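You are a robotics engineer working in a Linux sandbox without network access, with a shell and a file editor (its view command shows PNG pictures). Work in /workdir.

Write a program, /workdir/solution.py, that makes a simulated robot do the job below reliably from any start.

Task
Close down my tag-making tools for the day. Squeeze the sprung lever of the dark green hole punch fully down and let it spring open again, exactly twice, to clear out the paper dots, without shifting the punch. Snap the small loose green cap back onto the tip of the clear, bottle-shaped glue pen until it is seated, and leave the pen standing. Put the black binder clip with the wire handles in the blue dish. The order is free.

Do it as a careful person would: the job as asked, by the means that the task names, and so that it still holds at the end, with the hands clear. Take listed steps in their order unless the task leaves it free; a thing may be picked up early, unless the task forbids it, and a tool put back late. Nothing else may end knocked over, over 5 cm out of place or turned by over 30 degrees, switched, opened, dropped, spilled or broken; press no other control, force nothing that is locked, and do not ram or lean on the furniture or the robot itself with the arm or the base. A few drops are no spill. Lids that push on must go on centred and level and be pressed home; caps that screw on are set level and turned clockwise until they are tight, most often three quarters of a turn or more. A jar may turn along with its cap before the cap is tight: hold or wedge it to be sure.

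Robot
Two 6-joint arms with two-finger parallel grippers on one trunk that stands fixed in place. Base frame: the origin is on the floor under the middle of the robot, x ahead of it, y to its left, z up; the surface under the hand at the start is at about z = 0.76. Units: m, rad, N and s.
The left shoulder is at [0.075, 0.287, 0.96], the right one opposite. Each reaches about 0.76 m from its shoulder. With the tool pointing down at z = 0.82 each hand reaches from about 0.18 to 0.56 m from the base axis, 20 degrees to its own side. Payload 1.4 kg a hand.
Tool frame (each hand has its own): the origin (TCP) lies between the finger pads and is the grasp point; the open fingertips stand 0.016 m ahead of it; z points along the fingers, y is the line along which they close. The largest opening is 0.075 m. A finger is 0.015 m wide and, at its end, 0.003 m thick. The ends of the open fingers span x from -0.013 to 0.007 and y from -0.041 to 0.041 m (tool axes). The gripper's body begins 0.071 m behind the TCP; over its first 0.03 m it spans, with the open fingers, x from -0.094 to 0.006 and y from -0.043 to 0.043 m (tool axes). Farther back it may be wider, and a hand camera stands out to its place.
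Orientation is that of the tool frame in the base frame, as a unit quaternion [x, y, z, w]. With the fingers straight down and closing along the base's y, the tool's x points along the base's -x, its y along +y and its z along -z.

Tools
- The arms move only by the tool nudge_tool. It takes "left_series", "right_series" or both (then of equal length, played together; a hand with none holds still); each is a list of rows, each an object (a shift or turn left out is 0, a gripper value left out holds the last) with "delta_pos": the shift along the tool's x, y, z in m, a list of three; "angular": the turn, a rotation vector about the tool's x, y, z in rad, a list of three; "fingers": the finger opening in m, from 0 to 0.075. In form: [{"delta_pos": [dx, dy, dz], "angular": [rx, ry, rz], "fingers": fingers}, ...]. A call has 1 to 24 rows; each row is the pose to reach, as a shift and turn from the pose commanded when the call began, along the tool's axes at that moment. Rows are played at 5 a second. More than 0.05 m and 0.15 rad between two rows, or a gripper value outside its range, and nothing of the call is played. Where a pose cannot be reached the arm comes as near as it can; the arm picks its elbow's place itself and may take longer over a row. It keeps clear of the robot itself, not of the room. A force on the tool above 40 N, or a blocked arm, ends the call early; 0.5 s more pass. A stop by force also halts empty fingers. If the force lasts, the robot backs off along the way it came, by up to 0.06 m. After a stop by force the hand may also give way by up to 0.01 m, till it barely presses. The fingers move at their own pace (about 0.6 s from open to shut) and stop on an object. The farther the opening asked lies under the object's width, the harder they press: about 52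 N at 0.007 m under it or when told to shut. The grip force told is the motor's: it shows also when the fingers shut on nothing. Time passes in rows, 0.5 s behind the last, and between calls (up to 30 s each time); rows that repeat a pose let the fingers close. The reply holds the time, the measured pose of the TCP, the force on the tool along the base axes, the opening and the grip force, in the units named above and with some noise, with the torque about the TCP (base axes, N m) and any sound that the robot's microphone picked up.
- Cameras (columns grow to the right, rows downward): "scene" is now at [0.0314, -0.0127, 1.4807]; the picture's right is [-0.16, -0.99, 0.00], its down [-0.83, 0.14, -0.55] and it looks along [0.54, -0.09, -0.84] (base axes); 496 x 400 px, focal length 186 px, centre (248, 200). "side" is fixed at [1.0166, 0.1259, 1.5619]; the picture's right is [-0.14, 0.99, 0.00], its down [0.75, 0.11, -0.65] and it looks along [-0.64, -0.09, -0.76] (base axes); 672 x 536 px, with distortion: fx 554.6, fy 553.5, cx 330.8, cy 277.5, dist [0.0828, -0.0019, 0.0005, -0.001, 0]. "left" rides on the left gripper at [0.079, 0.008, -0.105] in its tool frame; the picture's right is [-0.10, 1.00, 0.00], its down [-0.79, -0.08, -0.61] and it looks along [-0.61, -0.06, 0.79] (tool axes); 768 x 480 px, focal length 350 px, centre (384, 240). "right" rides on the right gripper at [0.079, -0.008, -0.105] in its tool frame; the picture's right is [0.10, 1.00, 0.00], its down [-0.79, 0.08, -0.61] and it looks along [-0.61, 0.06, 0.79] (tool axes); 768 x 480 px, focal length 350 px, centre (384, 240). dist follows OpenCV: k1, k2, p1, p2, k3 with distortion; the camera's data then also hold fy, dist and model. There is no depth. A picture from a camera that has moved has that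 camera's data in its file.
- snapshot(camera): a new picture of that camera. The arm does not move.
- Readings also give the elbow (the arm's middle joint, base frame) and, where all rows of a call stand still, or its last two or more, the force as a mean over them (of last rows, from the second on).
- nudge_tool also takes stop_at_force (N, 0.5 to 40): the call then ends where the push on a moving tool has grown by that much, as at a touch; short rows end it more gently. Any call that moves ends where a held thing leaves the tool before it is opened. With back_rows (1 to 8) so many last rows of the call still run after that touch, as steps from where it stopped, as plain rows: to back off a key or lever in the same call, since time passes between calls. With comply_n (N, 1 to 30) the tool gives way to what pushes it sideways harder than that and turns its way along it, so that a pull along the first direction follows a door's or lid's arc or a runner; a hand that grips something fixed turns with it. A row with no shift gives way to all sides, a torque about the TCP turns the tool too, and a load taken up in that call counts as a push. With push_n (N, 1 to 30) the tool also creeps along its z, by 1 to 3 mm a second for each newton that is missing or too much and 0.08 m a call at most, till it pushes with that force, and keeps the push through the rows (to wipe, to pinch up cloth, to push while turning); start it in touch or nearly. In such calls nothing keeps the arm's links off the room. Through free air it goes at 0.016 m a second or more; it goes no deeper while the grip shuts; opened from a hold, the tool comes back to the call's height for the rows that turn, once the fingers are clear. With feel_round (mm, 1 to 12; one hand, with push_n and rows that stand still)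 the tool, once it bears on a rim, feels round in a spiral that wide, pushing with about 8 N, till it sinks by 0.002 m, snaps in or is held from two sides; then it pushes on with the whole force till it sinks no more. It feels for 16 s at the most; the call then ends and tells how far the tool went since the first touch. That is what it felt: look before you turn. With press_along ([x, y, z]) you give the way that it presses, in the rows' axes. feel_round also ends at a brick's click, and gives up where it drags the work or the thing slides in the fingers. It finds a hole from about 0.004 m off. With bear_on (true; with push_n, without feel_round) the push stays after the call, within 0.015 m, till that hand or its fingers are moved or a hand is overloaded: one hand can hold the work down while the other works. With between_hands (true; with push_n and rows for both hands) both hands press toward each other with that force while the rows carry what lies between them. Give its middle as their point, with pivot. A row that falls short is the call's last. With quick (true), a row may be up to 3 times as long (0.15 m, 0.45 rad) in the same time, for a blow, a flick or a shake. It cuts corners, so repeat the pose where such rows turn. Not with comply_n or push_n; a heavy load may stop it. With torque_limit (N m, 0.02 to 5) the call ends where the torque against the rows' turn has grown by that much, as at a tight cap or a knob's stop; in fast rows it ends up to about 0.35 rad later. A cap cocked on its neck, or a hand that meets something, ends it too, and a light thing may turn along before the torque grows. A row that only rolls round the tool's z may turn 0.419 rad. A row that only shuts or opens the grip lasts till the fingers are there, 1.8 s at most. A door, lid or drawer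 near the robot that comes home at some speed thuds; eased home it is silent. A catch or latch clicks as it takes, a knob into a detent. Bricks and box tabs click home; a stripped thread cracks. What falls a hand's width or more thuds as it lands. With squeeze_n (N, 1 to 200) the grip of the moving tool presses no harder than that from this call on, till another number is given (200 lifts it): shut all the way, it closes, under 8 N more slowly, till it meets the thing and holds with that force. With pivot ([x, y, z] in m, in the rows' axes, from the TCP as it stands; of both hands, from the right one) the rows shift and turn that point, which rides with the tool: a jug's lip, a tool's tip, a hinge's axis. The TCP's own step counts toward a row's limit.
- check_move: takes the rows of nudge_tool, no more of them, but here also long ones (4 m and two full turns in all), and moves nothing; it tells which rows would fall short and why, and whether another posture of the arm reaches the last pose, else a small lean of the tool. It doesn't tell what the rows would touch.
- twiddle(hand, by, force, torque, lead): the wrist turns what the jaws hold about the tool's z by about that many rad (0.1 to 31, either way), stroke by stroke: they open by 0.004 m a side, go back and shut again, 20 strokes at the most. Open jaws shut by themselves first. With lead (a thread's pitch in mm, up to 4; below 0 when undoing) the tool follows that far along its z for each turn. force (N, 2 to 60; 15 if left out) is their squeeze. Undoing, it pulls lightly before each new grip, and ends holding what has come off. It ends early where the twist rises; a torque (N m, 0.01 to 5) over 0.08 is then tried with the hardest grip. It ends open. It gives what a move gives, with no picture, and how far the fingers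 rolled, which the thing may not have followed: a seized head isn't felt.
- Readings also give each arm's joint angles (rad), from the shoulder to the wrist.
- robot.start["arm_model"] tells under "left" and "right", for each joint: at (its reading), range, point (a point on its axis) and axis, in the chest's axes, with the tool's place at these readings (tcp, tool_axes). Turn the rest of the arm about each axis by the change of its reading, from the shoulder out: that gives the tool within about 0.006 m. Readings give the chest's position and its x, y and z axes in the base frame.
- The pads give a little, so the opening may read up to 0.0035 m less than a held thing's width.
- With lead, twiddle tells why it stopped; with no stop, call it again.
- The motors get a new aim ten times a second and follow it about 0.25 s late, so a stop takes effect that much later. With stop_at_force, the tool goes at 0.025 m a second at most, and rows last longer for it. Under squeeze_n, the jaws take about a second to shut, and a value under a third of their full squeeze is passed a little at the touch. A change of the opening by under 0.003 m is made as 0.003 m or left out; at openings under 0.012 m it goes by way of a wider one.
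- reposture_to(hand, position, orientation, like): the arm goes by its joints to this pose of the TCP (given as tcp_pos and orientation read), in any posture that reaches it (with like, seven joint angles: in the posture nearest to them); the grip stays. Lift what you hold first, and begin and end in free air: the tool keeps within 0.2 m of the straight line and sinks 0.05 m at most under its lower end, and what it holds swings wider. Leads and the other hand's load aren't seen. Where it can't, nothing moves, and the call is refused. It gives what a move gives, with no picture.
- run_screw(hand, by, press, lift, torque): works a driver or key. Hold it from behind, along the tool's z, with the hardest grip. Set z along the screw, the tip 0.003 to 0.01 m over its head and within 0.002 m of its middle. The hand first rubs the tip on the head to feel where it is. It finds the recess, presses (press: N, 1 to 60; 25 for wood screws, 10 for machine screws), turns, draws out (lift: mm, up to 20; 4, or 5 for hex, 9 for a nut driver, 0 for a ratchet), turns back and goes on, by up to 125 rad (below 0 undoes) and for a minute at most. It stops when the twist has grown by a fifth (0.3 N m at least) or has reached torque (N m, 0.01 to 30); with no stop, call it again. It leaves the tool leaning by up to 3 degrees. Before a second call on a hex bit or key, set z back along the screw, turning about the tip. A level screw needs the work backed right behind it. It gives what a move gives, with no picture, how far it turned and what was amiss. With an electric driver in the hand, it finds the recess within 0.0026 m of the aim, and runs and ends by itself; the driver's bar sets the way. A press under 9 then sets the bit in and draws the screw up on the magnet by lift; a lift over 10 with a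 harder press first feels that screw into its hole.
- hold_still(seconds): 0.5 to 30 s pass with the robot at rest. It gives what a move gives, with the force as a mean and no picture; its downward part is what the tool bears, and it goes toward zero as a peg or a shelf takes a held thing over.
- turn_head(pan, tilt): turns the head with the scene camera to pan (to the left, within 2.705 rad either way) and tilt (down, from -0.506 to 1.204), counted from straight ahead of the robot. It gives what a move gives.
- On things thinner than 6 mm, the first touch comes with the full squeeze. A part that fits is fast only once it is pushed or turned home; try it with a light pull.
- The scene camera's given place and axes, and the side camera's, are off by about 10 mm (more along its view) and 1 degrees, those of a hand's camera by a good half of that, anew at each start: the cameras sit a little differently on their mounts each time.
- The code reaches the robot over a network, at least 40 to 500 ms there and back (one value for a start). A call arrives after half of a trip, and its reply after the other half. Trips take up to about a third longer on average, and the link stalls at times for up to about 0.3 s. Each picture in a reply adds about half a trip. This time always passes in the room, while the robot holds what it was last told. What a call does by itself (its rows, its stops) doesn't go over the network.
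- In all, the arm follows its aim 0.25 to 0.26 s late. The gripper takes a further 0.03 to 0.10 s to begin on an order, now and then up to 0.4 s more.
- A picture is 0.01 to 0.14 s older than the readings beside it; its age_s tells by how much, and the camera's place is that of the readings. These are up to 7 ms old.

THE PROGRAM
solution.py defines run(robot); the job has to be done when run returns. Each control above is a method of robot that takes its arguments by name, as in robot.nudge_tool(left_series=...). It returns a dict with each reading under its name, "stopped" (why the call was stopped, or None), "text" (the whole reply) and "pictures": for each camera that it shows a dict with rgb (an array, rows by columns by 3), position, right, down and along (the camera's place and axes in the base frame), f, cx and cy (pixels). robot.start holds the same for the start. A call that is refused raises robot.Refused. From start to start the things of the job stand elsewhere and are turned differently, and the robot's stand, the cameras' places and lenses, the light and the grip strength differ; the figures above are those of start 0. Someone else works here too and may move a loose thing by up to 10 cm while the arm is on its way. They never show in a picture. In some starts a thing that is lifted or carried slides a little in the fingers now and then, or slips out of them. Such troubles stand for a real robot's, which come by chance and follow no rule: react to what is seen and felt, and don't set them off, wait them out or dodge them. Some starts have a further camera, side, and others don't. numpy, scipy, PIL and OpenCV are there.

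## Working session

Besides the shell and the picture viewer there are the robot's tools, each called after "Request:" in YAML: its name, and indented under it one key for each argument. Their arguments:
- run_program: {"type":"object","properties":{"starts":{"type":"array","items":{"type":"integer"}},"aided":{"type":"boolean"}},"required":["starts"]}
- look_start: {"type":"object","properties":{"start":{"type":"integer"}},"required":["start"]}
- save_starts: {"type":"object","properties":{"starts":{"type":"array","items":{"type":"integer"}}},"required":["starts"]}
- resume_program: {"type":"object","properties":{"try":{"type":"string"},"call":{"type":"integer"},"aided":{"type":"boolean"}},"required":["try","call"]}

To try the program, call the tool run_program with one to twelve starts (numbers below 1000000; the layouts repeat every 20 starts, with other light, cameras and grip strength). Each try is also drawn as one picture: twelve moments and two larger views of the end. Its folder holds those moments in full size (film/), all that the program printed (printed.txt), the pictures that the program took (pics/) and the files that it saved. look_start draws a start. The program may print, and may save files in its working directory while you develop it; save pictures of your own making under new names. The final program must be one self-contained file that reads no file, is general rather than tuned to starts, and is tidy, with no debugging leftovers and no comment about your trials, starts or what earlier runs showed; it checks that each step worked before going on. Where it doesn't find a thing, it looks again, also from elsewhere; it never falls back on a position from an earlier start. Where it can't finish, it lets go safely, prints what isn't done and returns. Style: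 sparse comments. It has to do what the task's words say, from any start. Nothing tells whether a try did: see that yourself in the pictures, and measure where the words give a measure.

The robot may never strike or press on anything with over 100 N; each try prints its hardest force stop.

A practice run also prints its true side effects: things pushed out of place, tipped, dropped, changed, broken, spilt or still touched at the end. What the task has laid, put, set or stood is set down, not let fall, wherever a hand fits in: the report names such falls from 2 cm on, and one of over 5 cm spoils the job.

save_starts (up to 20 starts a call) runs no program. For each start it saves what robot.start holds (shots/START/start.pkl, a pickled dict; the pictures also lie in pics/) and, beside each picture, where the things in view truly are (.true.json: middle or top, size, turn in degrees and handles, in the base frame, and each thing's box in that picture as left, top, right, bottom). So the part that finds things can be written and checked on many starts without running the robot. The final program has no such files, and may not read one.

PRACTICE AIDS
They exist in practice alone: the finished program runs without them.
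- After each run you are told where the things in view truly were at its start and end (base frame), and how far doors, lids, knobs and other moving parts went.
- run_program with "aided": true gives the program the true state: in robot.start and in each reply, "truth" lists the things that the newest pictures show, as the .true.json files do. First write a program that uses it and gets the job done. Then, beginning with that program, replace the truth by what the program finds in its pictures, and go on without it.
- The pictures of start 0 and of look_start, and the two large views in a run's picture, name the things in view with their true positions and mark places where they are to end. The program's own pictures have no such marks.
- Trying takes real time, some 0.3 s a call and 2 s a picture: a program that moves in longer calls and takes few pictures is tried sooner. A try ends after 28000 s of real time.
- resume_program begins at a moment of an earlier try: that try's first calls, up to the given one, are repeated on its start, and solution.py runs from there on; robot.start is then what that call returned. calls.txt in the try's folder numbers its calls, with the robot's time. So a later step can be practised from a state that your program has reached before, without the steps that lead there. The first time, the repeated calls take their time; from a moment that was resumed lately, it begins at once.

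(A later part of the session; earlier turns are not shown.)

View /workdir/v/b.png

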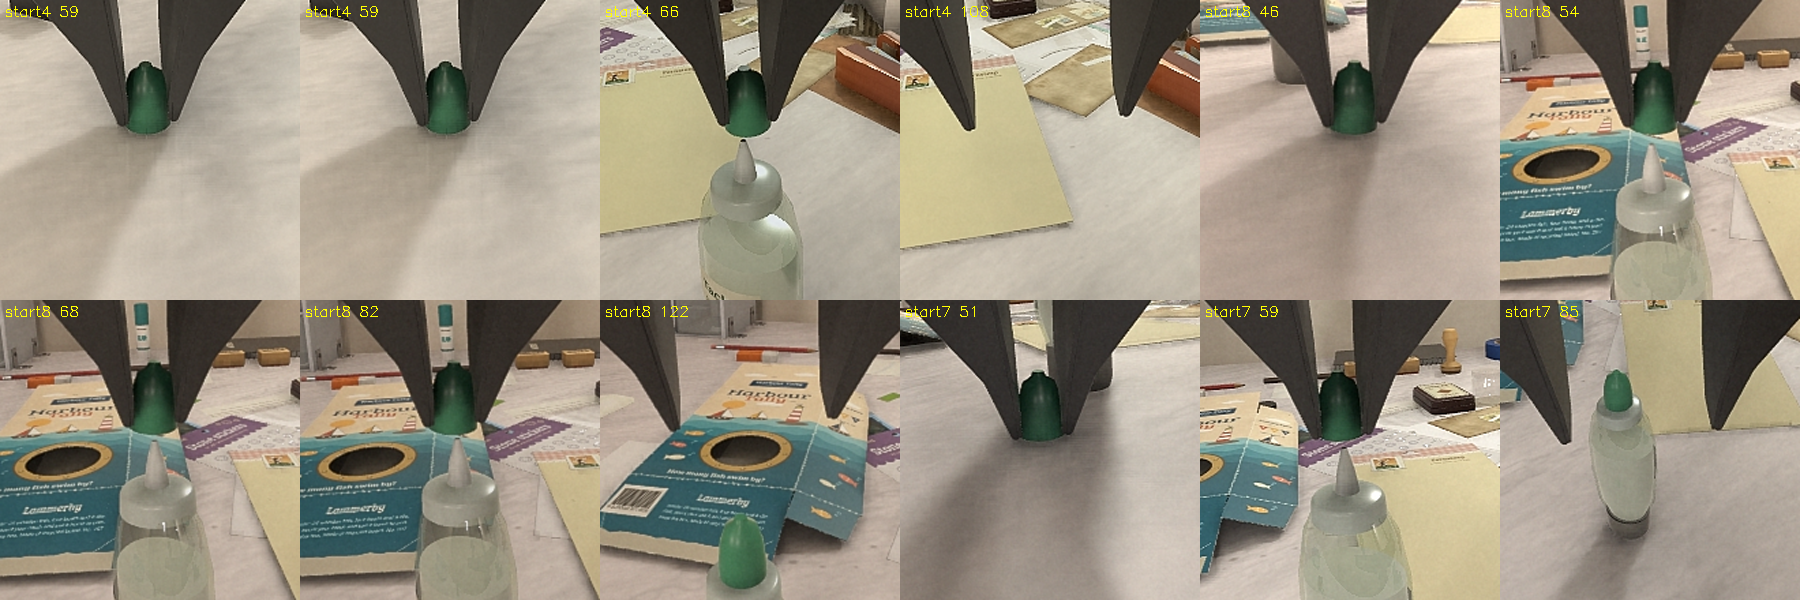

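View /workdir/v/a.png

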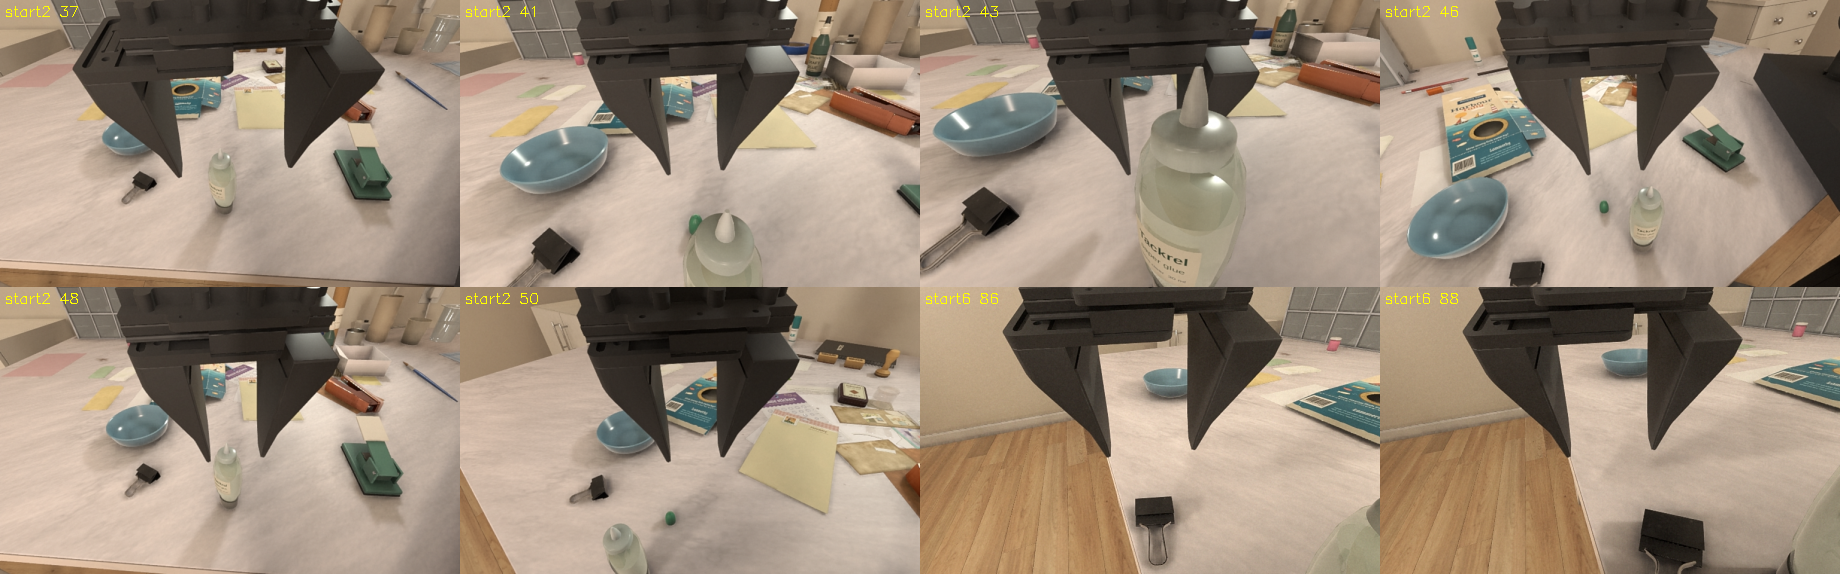

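```bash
cd /workdir && wc -l src/*.py && cat build.sh && cat src/a_geom.py
```

```text
  137 src/a_geom.py
  320 src/b_calib.py
  171 src/c_things.py
  196 src/d_arm.py
  440 src/e_job.py
 1264 total
#!/bin/bash
# ./build.sh final | ./build.sh [extra files]
cd /workdir
if [ "$1" = final ]; then cat src/*.py | grep -v '#D$' > solution.py; else cat src/*.py "$@" > solution.py; fi
python3 -m py_compile solution.py
"""Punch twice, cap the glue pen and put the binder clip in the dish.

The arms are soft and their readings are off, so the hand cameras first calibrate them on the
grain of the table top. Things are then found by fitting their outlines in several pictures.
"""
import cv2
import numpy as np
from scipy import ndimage
from scipy.optimize import minimize
from scipy.spatial.transform import Rotation

HANDS = ("left", "right")
TABLE = 0.76
UP = np.array([0.0, 0.0, 1.0])


class Trouble(Exception):
    """A step could not be done."""


# ---------------------------------------------------------------- geometry

def norm(v):
    return float(np.linalg.norm(v))


def turn(v):
    return Rotation.from_rotvec(v).as_matrix()


def turn_of(R):
    return Rotation.from_matrix(R).as_rotvec()


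def wrap(a):
    return (a + np.pi) % (2 * np.pi) - np.pi


def flat(angle):
    return np.array([np.cos(angle), np.sin(angle), 0.0])


def spot(xy, height=0.0):
    return np.array([xy[0], xy[1], TABLE + height])


def attitude(heading, lean, roll=0.0):
    """Fingers down, leaning towards the heading, then rolled about themselves."""
    return turn(UP * heading) @ turn([0, -lean, 0]) @ np.diag([-1.0, 1, -1]) @ turn(UP * roll)


def ramp(x, low, high):
    return np.clip((x - low) / (high - low), 0, 1)


def lathe(*profile):
    """Points on a turned shape, from (height, radius) pairs in mm."""
    a = np.arange(20) * np.pi / 10
    return np.vstack([np.c_[r * np.cos(a), r * np.sin(a), np.full(20, z)] for z, r in profile]) / 1000


def prism(half, *outline):
    """Corners of an outline of (x, z) pairs in mm, drawn out to both sides."""
    return np.array([(x, side * half, z) for x, z in outline for side in (-1, 1)]) / 1000


def block(half, x0, x1, z0, z1):
    return prism(half, (x0, z0), (x1, z0), (x1, z1), (x0, z1))


def gripper(width):
    """The convex parts of a hand, in its tool frame: two fingers, body, wrist, camera."""
    finger = np.array([(-4, 0, 15.8), (7.8, 0, 15.8), (-4, 3, 15.8), (7.8, 3, 15.8),
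                       (-90, 0, -64), (11, 0, -64), (-90, 12, -64), (11, 26, -64)]) / 1000 + [0, width / 2, 0]
    return [finger, finger * [1, -1, 1], block(50, -94, 10, -100, -64),
            block(32, -78, -10, -200, -100), block(20, 70, 104, -136, -102)]


def pose_gap(p, R, p0, R0):
    return np.r_[p - p0, turn_of(R @ R0.T)]


class Chain:
    """Kinematics of one arm."""

    def __init__(self, model, chest):
        self.used = [i for i, a in enumerate(model["axis"]) if norm(a) > 0.5]
        self.zero = np.array(model["at"])[self.used]
        self.limits = np.array(model["range"])[self.used]
        self.points = np.array(model["point"])[self.used] + chest
        axes = np.array(model["axis"])[self.used]
        self.axes = axes / np.linalg.norm(axes, axis=1, keepdims=True)
        self.tcp = np.array(model["tcp"]) + chest
        self.tool = Rotation.from_matrix(np.array(model["tool_axes"]).T).as_matrix()

    def frames(self, q):
        R, t = np.eye(3), np.zeros(3)
        points, axes = np.empty((6, 3)), np.empty((6, 3))
        for i, step in enumerate(turn(self.axes * (q - self.zero)[:, None])):
            points[i], axes[i] = R @ self.points[i] + t, R @ self.axes[i]
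            R = R @ step
            t = points[i] - R @ self.points[i]
        return R @ self.tcp + t, R @ self.tool, points, axes

    def pose(self, q):
        return self.frames(q)[:2]

    def jacobian(self, q, offset=(0, 0, 0)):
        """Place of a point of the tool, the tool's axes and their Jacobian."""
        p, R, points, axes = self.frames(q)
        p = p + R @ offset
        return p, R, np.vstack([np.cross(axes, p - points).T, axes.T])

    def solve(self, p, R, q, margin=0.0):
        """Joint angles nearest to q for a pose, and by how much they miss it."""
        weight = np.r_[1, 1, 1, 0.3, 0.3, 0.3]
        for _ in range(40):
            p0, R0, J = self.jacobian(q)
            gap, J = pose_gap(p, R, p0, R0) * weight, J * weight[:, None]
            if norm(gap) < 2e-5:
                break
            step = J.T @ np.linalg.solve(J @ J.T + 2e-5 * np.eye(6), gap)
            step *= min(1.0, 0.4 / np.abs(step).max())
            q, last = np.clip(q + step, self.limits[:, 0] + margin, self.limits[:, 1] - margin), q
            if norm(q - last) < 1e-5:
                break
        return q, norm(gap)

    def load(self, q):
        """Rough torques of the arm's own weight."""
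        p, _, points, axes = self.frames(q)
        torque = np.zeros(6)
        for first, at, kilos in ((2, points[2], 1.2), (3, points[3], 0.8), (5, 0.75 * points[5] + 0.25 * p, 1.1)):
            torque[:first] += np.sum(axes * np.cross(at - points, -9.81 * kilos * UP), axis=1)[:first]
        return torque
```

```bash
cd /workdir && cat src/b_calib.py
```

```text
# ---------------------------------------------------------------- cameras and calibration

FINGERTIP = np.array([0.0069, 0.0015, 0.0149])
GIVE = np.array([0, 0.00075, 0.0015, 0.005, 0.005, 0])
GRID = np.array([[0, 0.001, 0.1], [0.001, 0, -0.5], [0, 0, 1]])
GRID_SIZE = (1050, 750)


def colours(rgb, hint=None):
    """Redness, blueness and brightness on a log scale, counted from the table's, and the table's own."""
    f = np.log(rgb.astype(np.float32) + 6)
    c = np.dstack([f[..., 0] - f[..., 1], f[..., 2] - f[..., 1], f[..., 1]])
    s = cv2.resize(c, None, fx=0.125, fy=0.125, interpolation=cv2.INTER_AREA).reshape(-1, 3)
    s = s[s[:, 2] > np.percentile(s[:, 2], 45)]
    if hint is None:
        counts, edges, _ = np.histogram2d(s[:, 0], s[:, 1], 100, [[-0.5, 0.5]] * 2)
        counts = ndimage.gaussian_filter(counts, 1.5)
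        peaks = np.argwhere((counts == ndimage.maximum_filter(counts, 7)) & (counts > 0.2 * counts.max()))
        hint = edges[peaks[np.argmax(peaks[:, 1] - peaks[:, 0])]] + 0.005
    table = np.r_[hint[:2], np.median(s[:, 2])]
    for _ in range(2):
        alike = s[np.abs(s[:, :2] - table[:2]).max(axis=1) < 0.035]
        if len(alike) > 60:
            table = np.median(alike, axis=0)
    return c - table.astype(np.float32), table


class View:
    """One picture and the place that it was taken from."""

    def __init__(self, picture, hand=None, hint=None):
        self.hand = hand
        self.rgb = np.ascontiguousarray(picture["rgb"])
        self.c = np.array(picture["position"], float)
        self.R = Rotation.from_matrix(np.c_[picture["right"], picture["down"], picture["along"]]).as_matrix()
        self.K = np.array([[picture["f"], 0, picture["cx"] - 0.5],
                           [0, picture.get("fy", picture["f"]), picture["cy"] - 0.5], [0, 0, 1]])
        colour, self.white = colours(self.rgb, hint)
        red, blue, light = cv2.split(cv2.GaussianBlur(colour, (0, 0), 1.5))
        self.bare = (np.abs(red) < 0.05) & (np.abs(blue) < 0.065) & (light > -0.5)
        pale = ramp(-red - 0.4 * blue, 0.03, 0.07) * ramp(red, -0.2, -0.15) * ramp(blue, -0.24, -0.18)
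        pale *= ramp(light, -0.9, -0.6) * ramp(-blue, 0, 0.03) * ramp(-red, -0.02, 0.01)
        red, blue, light = cv2.split(cv2.GaussianBlur(colour, (0, 0), 0.7))
        paints = {"green": ramp(-red, 0.1, 0.22) * ramp(-blue, -0.02, 0.02),
                  "blue": ramp(-red, 0.08, 0.16) * ramp(blue, -0.03, 0.02),
                  "black": ramp(-light, 0.55, 0.9) * ramp(-np.abs(red), -0.16, -0.1), "pale": pale}
        self.paints = {name: (255 * paint).astype(np.uint8) for name, paint in paints.items()}
        self.dull = (light < -0.3) & (red > -0.12)
        self.links = 0

    def project(self, points):
        x = (np.asarray(points) - self.c) @ self.R @ self.K.T
        return x[..., :2] / np.maximum(x[..., 2:], 1e-3)

    def sees(self, points, border=0):
        uv = self.project(points)
        return np.all((uv >= border) & (uv <= np.array(self.rgb.shape[1::-1]) - 1 - border), axis=-1)

    def rays(self, uv):
        uv = np.asarray(uv, float)
        return np.concatenate([uv, np.ones_like(uv[..., :1])], axis=-1) @ np.linalg.inv(self.K).T @ self.R.T

    def lift(self, uv, height=0.0):
        """Where pixels lie on a level plane."""
        d = self.rays(uv)
        return self.c + d * (TABLE + height - self.c[2]) / np.minimum(d[..., 2:], -1e-3)

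    def hide(self, parts):
        """Marks what the robot's own parts cover."""
        mask = np.zeros(self.dull.shape, np.uint8)
        for part in parts:
            ahead = part[(part - self.c) @ self.R[:, 2] > 0.02]
            if len(ahead) > 3:
                cv2.fillConvexPoly(mask, cv2.convexHull(np.round(self.project(ahead)).astype(np.int32)), 1)
        inner = cv2.erode(mask, np.ones((41, 41), np.uint8))
        outer = cv2.dilate(mask, np.ones((19, 19), np.uint8))
        self.clear = 255 * (1 - cv2.dilate(inner | (outer & self.dull), np.ones((3, 3), np.uint8)))

    def flatten(self):
        """The table's grain as seen from straight above."""
        c = self.c
        self.H = self.K @ self.R.T @ np.array([[1, 0, -c[0]], [0, 1, -c[1]], [0, 0, TABLE - c[2]]]) @ GRID
        rows, cols = np.mgrid[:self.rgb.shape[0], :self.rgb.shape[1]]
        d = self.rays(np.dstack([cols, rows])[::4, ::4])
        drop = -d[..., 2] / np.linalg.norm(d, axis=-1)
        near = (drop > 0.3) & (c[2] - TABLE < 0.55 * drop)
        near = cv2.resize(near.astype(np.uint8), self.rgb.shape[1::-1], interpolation=cv2.INTER_NEAREST)
        bare = cv2.erode(self.bare.astype(np.uint8) & near, np.ones((7, 7), np.uint8), borderValue=0)
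        back = cv2.WARP_INVERSE_MAP
        mask = cv2.warpPerspective(bare, self.H, GRID_SIZE, flags=back | cv2.INTER_NEAREST)
        ahead = self.H[2, 0] * np.arange(GRID_SIZE[0]) + self.H[2, 1] * np.arange(GRID_SIZE[1])[:, None] + self.H[2, 2]
        mask[ahead < 0.02] = 0
        grey = np.log(cv2.cvtColor(self.rgb.astype(np.float32), cv2.COLOR_RGB2GRAY) + 6)
        grey = cv2.GaussianBlur(grey, (0, 0), float(np.clip(0.14 / (c[2] - TABLE), 0.5, 1.2)))
        grey = cv2.warpPerspective(grey, self.H, GRID_SIZE, flags=back | cv2.INTER_LINEAR)
        m = mask.astype(np.float32)
        grain = (grey - cv2.blur(grey * m, (15, 15)) / (cv2.blur(m, (15, 15)) + 1e-4)) * m
        grain = cv2.GaussianBlur(grain, (0, 0), 0.7)
        grain /= np.sqrt(cv2.blur(grain * grain, (21, 21)) + 2e-6)
        self.grain = np.clip(grain * 40, -120, 120).astype(np.int8)
        self.core = cv2.erode(mask, np.ones((25, 25), np.uint8), borderValue=0)[::10, ::10] > 0

    def match(self, other, reach, half=16):
        """Pixel pairs that show the same bit of table, each with its weight."""
        cells = np.argwhere(self.core & other.core) * 10
        edge = half + reach + 1
        cells = cells[(cells.min(axis=1) >= edge) & np.all(cells < np.array(GRID_SIZE[::-1]) - edge, axis=1)]
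        cells = cells[np.random.default_rng(0).permutation(len(cells))[:48]]
        found = []
        for y, x in cells:
            patch = self.grain[y - half:y + half + 1, x - half:x + half + 1].astype(np.float32)
            area = other.grain[y - edge + 1:y + edge, x - edge + 1:x + edge].astype(np.float32)
            score = cv2.matchTemplate(area, patch, cv2.TM_CCORR) / (patch.size * 1600)
            _, best, _, (j, i) = cv2.minMaxLoc(score)
            if best < 0.3 or min(i, j) == 0 or max(i, j) == 2 * reach:
                continue
            w = score[i - 1:i + 2, j - 1:j + 2]
            mixed = (w[0, 2] + w[2, 0] - w[2, 2] - w[0, 0]) / 4
            bend = np.array([[2 * best - w[1, 2] - w[1, 0], mixed], [mixed, 2 * best - w[2, 1] - w[0, 1]]])
            if np.linalg.det(bend) < 1e-4:
                continue
            shift = np.linalg.solve(bend, [(w[1, 2] - w[1, 0]) / 2, (w[2, 1] - w[0, 1]) / 2])
            if np.abs(shift).max() < 1.5:
                weight = np.linalg.cholesky(bend * 25 / max(1 - best, 0.25)).T[:, ::-1] * 1000
                found.append((x, y, x + j - reach + shift[0], y + i - reach + shift[1], *weight.ravel()))
        if len(found) < 8:
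            return None
        found = np.array(found)
        _, good = cv2.findHomography(found[:, :2], found[:, 2:4], cv2.RANSAC, 1.5)
        if good is None or good.sum() < max(8, 0.3 * len(found)):
            return None
        found = found[good[:, 0] > 0]
        return (cv2.perspectiveTransform(found[None, :, :2].copy(), self.H)[0],
                cv2.perspectiveTransform(found[None, :, 2:4].copy(), other.H)[0], found[:, 4:].reshape(-1, 2, 2))

    def ground(self, uv):
        """Table points under pixels, and how they move with the camera."""
        d = self.rays(uv)
        arm = d * (TABLE - self.c[2]) / d[:, 2:]
        slide = np.zeros((len(uv), 2, 3))
        slide[:, 0, 0] = slide[:, 1, 1] = 1
        slide[:, :, 2] = -d[:, :2] / d[:, 2:]
        return (self.c + arm)[:, :2], np.concatenate([slide, np.cross(arm[:, None], slide)], axis=2)


def find_tips(grey, guesses):
    """The pixels of the two fingertips in a picture where only the fingers are dark."""
    tips = []
    for u, v in np.round(guesses).astype(int):
        box = grey[v - 45:v + 60, u - 50:u + 50].astype(np.float32)
        dark = np.percentile(box, 5)
        labels, _ = ndimage.label(ndimage.binary_opening(box < 0.6 * dark + 0.4 * np.percentile(box, 80)))
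        sizes = np.bincount(labels[-1], minlength=2)
        rows, cols = np.nonzero(labels == 1 + np.argmax(sizes[1:]))
        if len(rows) < 300 or rows.min() < 6:
            return None
        top = rows.min()
        mid = int(cols[rows <= top + 2].mean())
        if not 12 <= mid < box.shape[1] - 12:
            return None
        tip = box[top - 4:top + 6, mid - 10:mid + 11]
        light = np.median(tip[:2])
        cover = np.clip((light - tip) / (light - np.percentile(tip[-3:], 15)), -0.1, 1)
        cover[~ndimage.binary_dilation(cover > 0.4, iterations=2)] = 0
        area = np.cumsum(cover.sum(axis=1))
        if not 25 < area[-1] < 85:
            return None
        depth = np.interp(20, np.maximum.accumulate(area), np.arange(10) + 0.5)
        share = np.clip(depth + 0.5 - np.arange(10), 0, 1)[:, None] * cover
        tips.append((u - 60 + mid + share.sum(axis=0) @ np.arange(21) / share.sum(), v - 49 + top + depth - 3))
    return np.array(tips)


class Body:
    """What is known of one arm's errors: joint zeros, the camera's mount, the shift and tilt of its foot."""

    SPREAD = np.r_[0.02, 0.006, 0.008, [0.035] * 3, [0.005] * 3, [0.006] * 3, [0.004] * 3, [0.015] * 2]

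    def __init__(self, start, hand):
        self.chain = Chain(start["arm_model"][hand], np.array(start["chest position"]))
        view = View(start["pictures"][hand])
        R = Rotation.from_quat(start[hand + "_orientation"]).as_matrix()
        self.lens, self.facing, self.K = R.T @ (view.c - start[hand + "_tcp_pos"]), R.T @ view.R, view.K
        self.errors = np.zeros(17)
        self.tips = None

    def bend(self, q):
        return self.errors[:6] + GIVE * self.chain.load(q)

    def tool(self, q, offset=(0, 0, 0)):
        p, R, J = self.chain.jacobian(q + self.bend(q), offset)
        foot, tilt = self.chain.points[0], turn(np.r_[self.errors[15:], 0])
        return foot + self.errors[12:15] + tilt @ (p - foot), tilt @ R, np.vstack([tilt @ J[:3], tilt @ J[3:]])

    def joints(self, p, R, q, margin=0.0):
        """The readings at which the tool truly has this pose, and by how much they miss it."""
        foot, tilt = self.chain.points[0], turn(np.r_[self.errors[15:], 0])
        true, miss = self.chain.solve(foot + tilt.T @ (p - foot - self.errors[12:15]), tilt.T @ R, q, margin)
        q = true - self.bend(true)
        limits = self.chain.limits
        return q, max(miss, np.max(limits[:, 0] + margin - q), np.max(q - limits[:, 1] + margin))

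    def mount(self):
        return self.lens + self.errors[6:9], turn(self.errors[9:12]) @ self.facing

    def holder(self, view):
        """The tool's pose when this view was taken."""
        lens, facing = self.mount()
        R = view.R @ facing.T
        return view.c - R @ lens, R

    def camera(self, q):
        lens, facing = self.mount()
        c, R, J = self.tool(q, lens)
        slopes = np.zeros((6, 17))
        slopes[:, :6], slopes[:3, 6:9], slopes[3:, 9:12], slopes[:3, 12:15] = J, R, R, np.eye(3)
        slopes[:3, 15:], slopes[3:5, 15:] = np.cross(np.eye(3)[:2], c - self.chain.points[0]).T, np.eye(2)
        return c, R @ facing, slopes

    def tip_pixels(self, width, errors=None):
        e = self.errors if errors is None else errors
        points = np.array([(FINGERTIP + [0, width / 2, 0]) * [1, side, 1] for side in (-1, 1)])
        x = (points - self.lens - e[6:9]) @ turn(e[9:12]) @ self.facing @ self.K.T
        return x[:, :2] / x[:, 2:]


class Survey:
    """Ties all hand pictures together by the table's grain, and so learns the arms' errors."""

    def __init__(self, start):
        self.bodies = {hand: Body(start, hand) for hand in HANDS}
        self.views, self.pairs = [], []

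    def add(self, picture, hand, q):
        whites = [v.white for v in self.views if v.hand == hand and v.links]
        body, view = self.bodies[hand], View(picture, hand, np.median(whites, axis=0) if whites else None)
        R = view.R @ body.facing.T
        view.q = body.chain.solve(view.c - R @ body.lens, R, q)[0]
        view.c, view.R, _ = body.camera(view.q)
        settled = sum(v.hand == hand and v.links > 0 for v in self.views) >= 4
        self.views.append(view)
        if not settled and self.link(view, 50):
            self.adjust(6)
        if self.link(view, 22):
            self.adjust(3)
        return view

    def link(self, view, reach, count=4):
        view.flatten()
        others = [v for v in self.views if v is not view and (v.core & view.core).sum() > 40]
        others.sort(key=lambda v: -(v.core & view.core).sum() * (1.5 if v.hand != view.hand else 1))
        pairs = []
        for other in others[:count + 2]:
            found = view.match(other, reach) if len(pairs) < count else None
            if found:
                pairs.append((view, other, *found))
        if pairs:
            self.pairs = [p for p in self.pairs if p[0] is not view] + pairs
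            for v in self.views:
                v.links = sum(v is p[0] or v is p[1] for p in self.pairs)
        return bool(pairs)

    def polish(self):
        """Matches everything anew, now that the pictures lie flat."""
        for view in self.views:
            view.flatten()
        for view in self.views:
            self.link(view, 22)
        self.adjust(5)

    def measure_tips(self, hand, width):
        body = self.bodies[hand]
        greys = [cv2.cvtColor(v.rgb, cv2.COLOR_RGB2GRAY) for v in self.views if v.hand == hand]
        for share in (50, 75, 100):
            tips = find_tips(np.percentile(greys, share, axis=0), body.tip_pixels(width, 0 * body.errors))
            if tips is not None:
                body.tips = (tips, width)
                return

    def adjust(self, rounds):
        slot = {id(v): 34 + 6 * i + np.arange(6) for i, v in enumerate(self.views)}
        own = {hand: 17 * i + np.arange(17) for i, hand in enumerate(HANDS)}
        size = 34 + 6 * len(self.views)

        def add(columns, J, gap):
            A[np.ix_(columns, columns)] += J.T @ J
            b[columns] -= J.T @ gap

        for n in range(rounds):
            A, b = np.zeros((size, size)), np.zeros(size)
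            for hand, body in self.bodies.items():
                add(own[hand], np.diag(1 / body.SPREAD), body.errors / body.SPREAD)
                if body.tips:
                    seen, width = body.tips
                    now = body.tip_pixels(width)
                    J = np.array([body.tip_pixels(width, body.errors + 1e-5 * e) - now for e in np.eye(17)]) / 1e-5
                    add(own[hand], J.reshape(17, 4).T / 0.4, (now - seen).ravel() / 0.4)
            for v in self.views:
                c, R, slopes = self.bodies[v.hand].camera(v.q)
                play = slopes[:, :6] @ slopes[:, :6].T * 0.0015 ** 2 + np.diag(np.repeat([0.0003, 0.0007], 3) ** 2)
                W = np.linalg.inv(np.linalg.cholesky(play))
                gap = W @ pose_gap(v.c, v.R, c, R)
                trust = 1 / np.sqrt(1 + gap @ gap / 30)
                add(np.r_[own[v.hand], slot[id(v)]], trust * W @ np.c_[-slopes, np.eye(6)], trust * gap)
            for one, two, uv1, uv2, W in self.pairs:
                (x1, J1), (x2, J2) = one.ground(uv1), two.ground(uv2)
                J, gap = np.concatenate([J1, -J2], axis=2), x1 - x2
                J[:, :, [2, 8]] -= gap[..., None] / (one.c[2] + two.c[2] - 2 * TABLE)
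                J, gap = W @ J, (W @ gap[..., None])[..., 0]
                trust = 1 / np.sqrt(1 + np.sum(gap ** 2, axis=1) / (4 if n >= rounds // 2 else 400))
                add(np.r_[slot[id(one)], slot[id(two)]], (J * trust[:, None, None]).reshape(-1, 12),
                    (gap * trust[:, None]).ravel())
            step = np.linalg.solve(A, b)
            for hand, body in self.bodies.items():
                body.errors = body.errors + step[own[hand]]
            for v in self.views:
                d = step[slot[id(v)]]
                v.c, v.R = v.c + d[:3], turn(d[3:]) @ v.R
```

```bash
cd /workdir && cat src/c_things.py
```

```text
# ---------------------------------------------------------------- finding things

class Patch:
    """The part of a view round a thing, for trying outlines on."""

    SIZE = 128

    def __init__(self, view, shape, p, R, slack=0.008):
        self.view, self.shape = view, shape
        uv = view.project(p + shape.points @ R.T)
        scale = view.K[0, 0] / max((p - view.c) @ view.R[:, 2], 0.03)
        span = np.ptp(uv, axis=0).max() + 2 * (slack + shape.rim) * scale
        self.zoom = self.SIZE / span
        self.corner = (uv.min(axis=0) + uv.max(axis=0) - span) / 2
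        self.rim = int(max(3, 2 * shape.rim * scale * self.zoom))
        M = np.c_[np.eye(2), -self.corner] * self.zoom
        self.paint, self.clear = (cv2.warpAffine(image, M, (self.SIZE,) * 2).astype(np.float32).ravel() / 255
                                  for image in (view.paints[shape.paint], view.clear))
        self.paint *= self.clear
        self.sharpness = min(1.0, scale * shape.span / 40) * min(1.0, scale / 1400)

    def draw(self, p, R):
        body, around = np.zeros((2, self.SIZE, self.SIZE), np.uint8)
        for solid, value in self.shape.solids:
            uv = (self.view.project(p + solid @ R.T) - self.corner) * self.zoom
            hull = cv2.convexHull(np.round(np.clip(uv, -2000, 2000) * 16).astype(np.int32))
            cv2.fillConvexPoly(body, hull, value, cv2.LINE_AA, 4)
            cv2.fillConvexPoly(around, hull, 1, cv2.LINE_8, 4)
        return body, cv2.dilate(around, np.ones((self.rim | 1,) * 2, np.uint8))

    def score(self, p, R):
        """How well the outline and the paint agree, and how much that counts."""
        body, around = self.draw(p, R)
        body = body.ravel().astype(np.float32) / 255
        both, seen = body @ self.paint, body @ self.clear
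        share = seen / max(body.sum(), 1)
        return both / max(seen + around.ravel() @ self.paint - both, 1), ramp(share, 0.3, 0.9)


def agreement(patches, p, R):
    """The mean score in several pictures, and how many pictures' worth of the thing they show."""
    scores, shares = np.array([patch.score(p, R) for patch in patches]).reshape(-1, 2).T
    weights = shares * [patch.sharpness for patch in patches]
    return scores @ weights / max(weights.sum(), 1e-6), shares.sum()


def climb(score, start, steps, fine=0.04):
    simplex = np.vstack([np.zeros(len(steps)), np.eye(len(steps))])
    options = {"initial_simplex": simplex, "xatol": fine, "fatol": 1, "maxfev": 150}
    best = minimize(lambda v: -score(start + v * steps), simplex[0], method="Nelder-Mead", options=options)
    return start + best.x * steps


class Shape:
    """The look of a thing on the table; its place is (x, y, yaw)."""

    def __init__(self, paint, solids, enough, covers=(), turns=False, rim=0.004):
        self.paint, self.enough, self.turns, self.rim = paint, enough, turns, rim
        self.solids = [(s, 255) for s in solids] + [(s, 0) for s in covers]
        self.points = np.vstack([s for s, _ in self.solids])
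        self.middle = (np.vstack(solids).min(axis=0) + np.vstack(solids).max(axis=0)) / 2
        self.span = np.ptp(self.points, axis=0).max()

    @staticmethod
    def pose(place):
        return spot(place), turn(UP * place[2])

    def patches(self, views, place):
        return [Patch(v, self, *self.pose(place)) for v in views if v.sees(spot(place, self.middle[2]), 4)]

    def judge(self, views, place):
        return agreement(self.patches(views, place), *self.pose(place))

    def fit(self, views, place, step=0.003, fine=0.04):
        patches = [patch for patch in self.patches(views, place) if patch.score(*self.pose(place))[1] > 0]
        patches = sorted(patches, key=lambda patch: -patch.sharpness)[:6]
        if not patches:
            return place
        free = 3 if self.turns else 2
        steps = np.array([step, step, 2 * step / self.span])[:free]
        best = climb(lambda v: agreement(patches, *self.pose(np.r_[v, place[free:]]))[0], place[:free], steps, fine)
        return np.r_[best, place[free:]]

    def guesses(self, view):
        """Places at which blobs of the right paint and size could be the thing."""
        mask = ((view.paints[self.paint] > 127) & (view.clear > 0)).astype(np.uint8)
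        mask = cv2.morphologyEx(mask, cv2.MORPH_OPEN, np.ones((5, 5) if self.paint == "pale" else (3, 3), np.uint8))
        _, _, stats, centres = cv2.connectedComponentsWithStats(mask)
        for area, centre in zip(stats[1:, cv2.CC_STAT_AREA], centres[1:]):
            p = spot(view.lift(centre, self.middle[2]))
            if area < 25 or not (0.05 < p[0] < 0.95 and abs(p[1]) < 0.7) or norm(p - view.c) > 0.7:
                continue
            full = cv2.contourArea(cv2.convexHull(view.project(p + self.points).astype(np.float32)))
            if not 0.2 < area / full < 2:
                continue
            tried = []
            for yaw in np.arange(18 if self.turns else 1) * np.pi / 9:
                place = np.r_[(p - turn(UP * yaw) @ self.middle)[:2], yaw]
                tried.append((self.judge([view], place)[0], place))
            score, place = max(tried, key=lambda t: t[0])
            if score > 0.5 * self.enough:
                yield self.fit([view], place, 0.004, 0.25)

    def find(self, views, shown=1.5):
        """The best score that the thing gets in these views, and its place; None if too low."""
        places = [place for view in views for place in self.guesses(view)]
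        places.sort(key=lambda place: -np.prod(np.minimum(self.judge(views, place), (1, 3))))
        found = []
        while places and len(found) < 4:
            place = self.fit(views, places.pop(0))
            if self.turns:
                about = np.r_[place[:2] + 2 * self.middle[0] * flat(place[2])[:2], place[2] + np.pi]
                place = max(place, self.fit(views, about), key=lambda v: self.judge(views, v)[0])
            score, seen = self.judge(views, place)
            found.append((score * (seen >= shown), place))
            places = [v for v in places if norm(v[:2] - place[:2]) > 0.25 * self.span + 0.004]
        best = max(found, key=lambda f: f[0], default=(0, None))
        return best if best[0] > self.enough else (best[0], None)


CAP_SOLIDS = [lathe((0, 6.6), (6, 6.6), (10, 6), (13, 5.2), (15.3, 4.3)), lathe((15, 1.9), (18, 1.5))]
LYING = turn([0, np.pi / 2, 0])
CAP = Shape("green", CAP_SOLIDS, 0.6)
LYING_CAP = Shape("green", [(s - 0.008 * UP) @ LYING.T + 0.0064 * UP for s in CAP_SOLIDS], 0.6, turns=True)
PEN = Shape("pale", [lathe((20, 11.5), (35, 14.5), (55, 16), (75, 15), (90, 12.3), (99.5, 10.8))], 0.4, rim=0.008)
PUNCH = Shape("green", [block(24.5, -48.5, 48.5, 3, 13), block(17, -38, -10, 13, 41),
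                        prism(14, (-40, 34), (-40, 37), (13, 51), (13, 48))], 0.6,
              covers=[prism(17.5, (12.5, 50), (12.5, 51.5), (55.5, 63.5), (55.5, 62))], turns=True, rim=0.008)
CLIP = Shape("black", [prism(16, (-10, 0), (7, 0), (12, 8), (7, 17), (-10, 17))], 0.55, turns=True)
DISH = Shape("blue", [lathe((12, 41), (22, 49), (33, 55))], 0.6, rim=0.01)


def edge_strength(view, points, outward):
    """How sharply the picture changes across these points."""
    uv = view.project(points)
    across = view.project(points + 0.0005 * outward) - uv
    across /= np.linalg.norm(across, axis=-1, keepdims=True) + 1e-9
    image = np.log(cv2.GaussianBlur(view.rgb.astype(np.float32), (0, 0), 0.6) + 6)

    def sample(source, at):
        return cv2.remap(source, at.astype(np.float32), None, cv2.INTER_LINEAR)

    step = sample(image, uv + across) - sample(image, uv - across)
    tint = step - step.mean(axis=-1, keepdims=True)
    strength = np.hypot(step.mean(axis=-1), 2 * np.linalg.norm(tint, axis=-1))
    return np.tanh(strength / 0.15) * (sample(cv2.erode(view.clear, np.ones((5, 5), np.uint8)), uv) > 250)


def pen_axis(views, place):
    """Sharpens the pen's place on the edges of its foot, collar and nozzle."""
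    offsets = np.stack(np.meshgrid(*[np.arange(-20, 21) * 0.00025] * 2, [0.0]), axis=-1).reshape(-1, 1, 3)
    heights = np.r_[np.linspace(1, 16, 12), np.linspace(94, 99, 8), np.linspace(102, 111, 6)] / 1000
    radii = np.interp(heights * 1000, (0, 17, 93, 99.5, 100, 113.5), (11, 11.3, 10.8, 10.8, 3.4, 0.8)) / 1000
    total = np.zeros(len(offsets))
    for view in views:
        back = np.arctan2(view.c[1] - place[1], view.c[0] - place[0])
        outward = np.array([flat(back + a) for a in np.r_[[-1.53] * 26, [1.53] * 26, np.linspace(-1.2, 1.2, 12)]])
        points = outward * np.r_[radii, radii, [0.011] * 12][:, None] + np.r_[heights, heights, [0] * 12][:, None] * UP
        total += edge_strength(view, spot(place) + offsets + points, outward).sum(axis=1)
    total = ndimage.gaussian_filter(total.reshape(41, 41), 1.5, mode="nearest")
    return place + offsets[np.argmax(total), 0]


def wire_strength(views, place):
    """How plainly the clip's wire handles show on the side that this place has them."""
    p, R = Shape.pose(place)
    points = np.array([[(x, side * (y + 0.07 * (x - 0.018)), 0.008) for x in np.arange(0.018, 0.037, 0.001)]
                       for side in (-1, 1) for y in np.arange(0.003, 0.008, 0.0005)])
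    return sum(edge_strength(v, p + points @ R.T, R[:, 1]).mean(axis=1).reshape(2, -1).max(axis=1).sum() for v in views)
```

```bash
cd /workdir && cat src/d_arm.py
```

```text
# ---------------------------------------------------------------- motion

GAINS = np.array([80.0, 77.0, 80.0, 19.5, 10.0, 10.0])
LAG = np.array([0.004, 0.011, 0.006, 0.003, 0.004, 0.004])
OPEN = 0.075
HIGH = TABLE + 0.155
TIP = np.array([0.003, 0, 0.0158])


class Arm:
    """Moves one arm by true poses."""

    def __init__(self, rig, hand):
        self.rig, self.hand = rig, hand
        self.body = rig.survey.bodies[hand]
        self.chain = self.body.chain
        self.foot = self.chain.points[0]
        self.side = np.sign(self.foot[1])
        self.aim = self.q()

    def read(self, name):
        return self.rig.state[f"{self.hand}_{name}"]

    def q(self):
        rough = np.array(self.read("joint angles"))[self.chain.used]
        R = Rotation.from_quat(self.read("orientation")).as_matrix()
        return self.chain.solve(np.array(self.read("tcp_pos")), R, rough, -0.1)[0]

    def pose(self, point=(0, 0, 0)):
        return self.body.tool(self.q(), point)[:2]

    def heading(self, p):
        return np.arctan2(p[1] - self.foot[1], p[0] - self.foot[0])

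    def distance(self, p):
        return norm(p[:2] - self.foot[:2])

    def joints(self, p, R, margin=0.02):
        seed = np.r_[self.heading(p), 0.6, 1.3, 0.8, 1.57, 0] * [self.chain.axes[0, 2], 1, 1, 1, 1, 1]
        return self.body.joints(p, R, seed, margin)

    def reaches(self, p, R):
        return self.joints(p, R, 0.06)[1] < 5e-4

    def parts(self, q, width):
        """The convex parts of the hand and the forearm, in the room."""
        p, R, _ = self.body.tool(q)
        points = self.chain.frames(q)[2]
        cube = block(40, -40, 40, -40, 40)
        forearm = [np.vstack([points[i] + cube, points[i + 1] + cube]) for i in (2, 3, 4)]
        return [p + part @ R.T for part in gripper(width)] + forearm

    def play(self, aims, fingers=None):
        """Plays a list of joint aims as rows."""
        for first in range(0, len(aims), 24):
            p0, R0 = self.chain.pose(self.aim)
            rows = []
            for q in aims[first:first + 24]:
                p, R = self.chain.pose(q)
                rows.append({"delta_pos": (R0.T @ (p - p0)).tolist(), "angular": turn_of(R0.T @ R).tolist()})
                if fingers is not None:
                    rows[-1]["fingers"] = float(fingers)
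            reply = self.rig.call("nudge_tool", **{self.hand + "_series": rows})
            self.aim = q
            if reply["stopped"] or "out of reach" in reply["text"]:
                self.aim = self.q()
                return reply["stopped"] or "out of reach"
        return None

    def glide(self, goals, pace=0.035, fingers=None):
        """Goes through joint aims, in rows no longer than the pace."""
        aims, low, high = [self.aim], self.chain.limits[:, 0] + 0.01, self.chain.limits[:, 1] - 0.01
        for goal in goals:
            start, goal = aims[-1], np.clip(goal, low, high)
            gap = pose_gap(*self.chain.pose(goal), *self.chain.pose(start))
            count = np.ceil(max(norm(gap[:3]) / pace, norm(gap[3:]) / 0.11, np.abs(goal - start).max() / 0.1, 1))
            aims += [start + (goal - start) * (i + 1) / count for i in range(int(count))]
        return self.play(aims[1:] + aims[-1:], fingers)

    def line(self, p, R, q):
        """Joint angles along the straight line from the pose at q."""
        p0, R0, _ = self.body.tool(q)
        swing = turn_of(R @ R0.T)
        count = int(np.ceil(max(norm(p - p0) / 0.03, norm(swing) / 0.1, 1)))
        path = []
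        for t in np.arange(1, count + 1) / count:
            q = self.body.joints(p0 + t * (p - p0), turn(t * swing) @ R0, q, 0.02)[0]
            path.append(q)
        return path

    def follow(self, path, **options):
        aims = [q + LAG * np.clip((q - before) / 0.006, -1, 1) for before, q in zip([self.q()] + path, path)]
        stopped = self.glide(aims, **options)
        q = self.q()
        if not stopped and np.abs((self.aim - q) / LAG).max() > 8:
            self.aim = q
        return stopped

    def move(self, p, R, **options):
        return self.follow(self.line(p, R, self.q()), **options)

    def ascent(self, q):
        """Joint angles straight up from q, till the whole hand is above the things on the table."""
        p, R, _ = self.body.tool(q)
        lowest = p[2] + (np.vstack(gripper(OPEN)) @ R[2]).min()
        return self.line(p + UP * (HIGH - lowest), R, q) if lowest < HIGH - 0.003 else []

    def rise(self, **options):
        path = self.ascent(self.q())
        if path:
            self.follow(path, **options)

    def travel(self, p, R, fingers=None):
        """Goes up, over and down to a pose."""
        self.rise()
        goal = self.joints(p, R)[0]
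        path = self.ascent(goal)[::-1] + [goal]
        if self.follow(path[:1], fingers=fingers) or (len(path) > 1 and self.follow(path[1:])):
            raise Trouble(f"the {self.hand} arm was stopped on its way")

    def park(self):
        p = np.array([0.25, 0.48 * self.side, 0.99])
        if norm(self.pose()[0] - p) > 0.03:
            self.travel(p, attitude(self.heading(p), 0.1), OPEN)

    def fingers(self, width):
        self.play([self.aim] * 4, width)
        return self.read("width")

    def correction(self, gap, J):
        """The small turn of the joints that makes up a gap in the pose, best of all in its position."""
        weight = 1 / np.repeat([0.0003, 0.02], 3)
        A = J * weight[:, None]
        return np.linalg.solve(A.T @ A + np.diag(1e6 / np.array([10, 10, 2, 10, 10, 5]) ** 2), A.T @ (gap * weight))

    def settle(self, p, R, point, within=0.0006, tries=10):
        """Brings a point of the tool to p in spite of the joints' friction."""
        for n in range(tries + 1):
            q = self.q()
            now, R0, J = self.body.tool(q, point)
            gap = pose_gap(p, R, now, R0)
            if n == tries or (norm(gap[:3]) < within * (1 + n / tries) and norm(gap[3:]) < 0.025):
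                note("  settle", n, (gap * 1000).round(1))  #D
                return gap[:3]
            step, lead = self.correction(gap, J), self.aim - q
            moving = np.abs(step) * np.linalg.norm(J[:3], axis=0) > 0.00025
            ahead = np.where(lead * np.sign(step) > 0.5 * LAG, lead, 0.7 * LAG * np.sign(step))
            self.glide([np.where(moving, q + step + np.clip(ahead, -3 * LAG, 3 * LAG), q + 0.7 * lead)])

    def bearing(self, q, force, point):
        """The aim at which the arm, standing at q, presses a point of the tool down with this force."""
        return q - force * self.body.tool(q, point)[2][2] / GAINS

    def push(self, point):
        """The force with which the joints press a point of the tool down."""
        q = self.q()
        lever = self.body.tool(q, point)[2][2]
        return -(GAINS * (self.aim - q)) @ lever / (lever @ lever)


class Rig:
    """The robot, its two arms and all that its cameras have seen."""

    def __init__(self, robot):
        self.robot, self.state = robot, robot.start
        self.survey = Survey(robot.start)
        self.arms = {hand: Arm(self, hand) for hand in HANDS}
        self.snaps = 0

    def call(self, name, **arguments):
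        try:
            reply = getattr(self.robot, name)(**arguments)
        except self.robot.Refused as refusal:
            raise Trouble(f"a move was refused ({refusal})") from None
        if "left_tcp_pos" in reply:
            self.state = reply
        self.snaps += sum(line.startswith("heard") and "snap" in line for line in reply["text"].splitlines())
        return reply

    def other(self, arm):
        return self.arms[HANDS[arm.hand == "left"]]

    def look(self, arm):
        picture = self.call("snapshot", camera=arm.hand)["pictures"][arm.hand]
        view = self.survey.add(picture, arm.hand, arm.q())
        other = self.other(arm)
        view.width, view.beside = arm.read("width"), other.parts(other.q(), other.read("width"))
        view.call = len(_LOG) - 1  #D
        self.mask(view)
        return view

    def mask(self, view):
        p, R = self.survey.bodies[view.hand].holder(view)
        view.hide([p + part @ R.T for part in gripper(view.width)[:3]] + view.beside)
```

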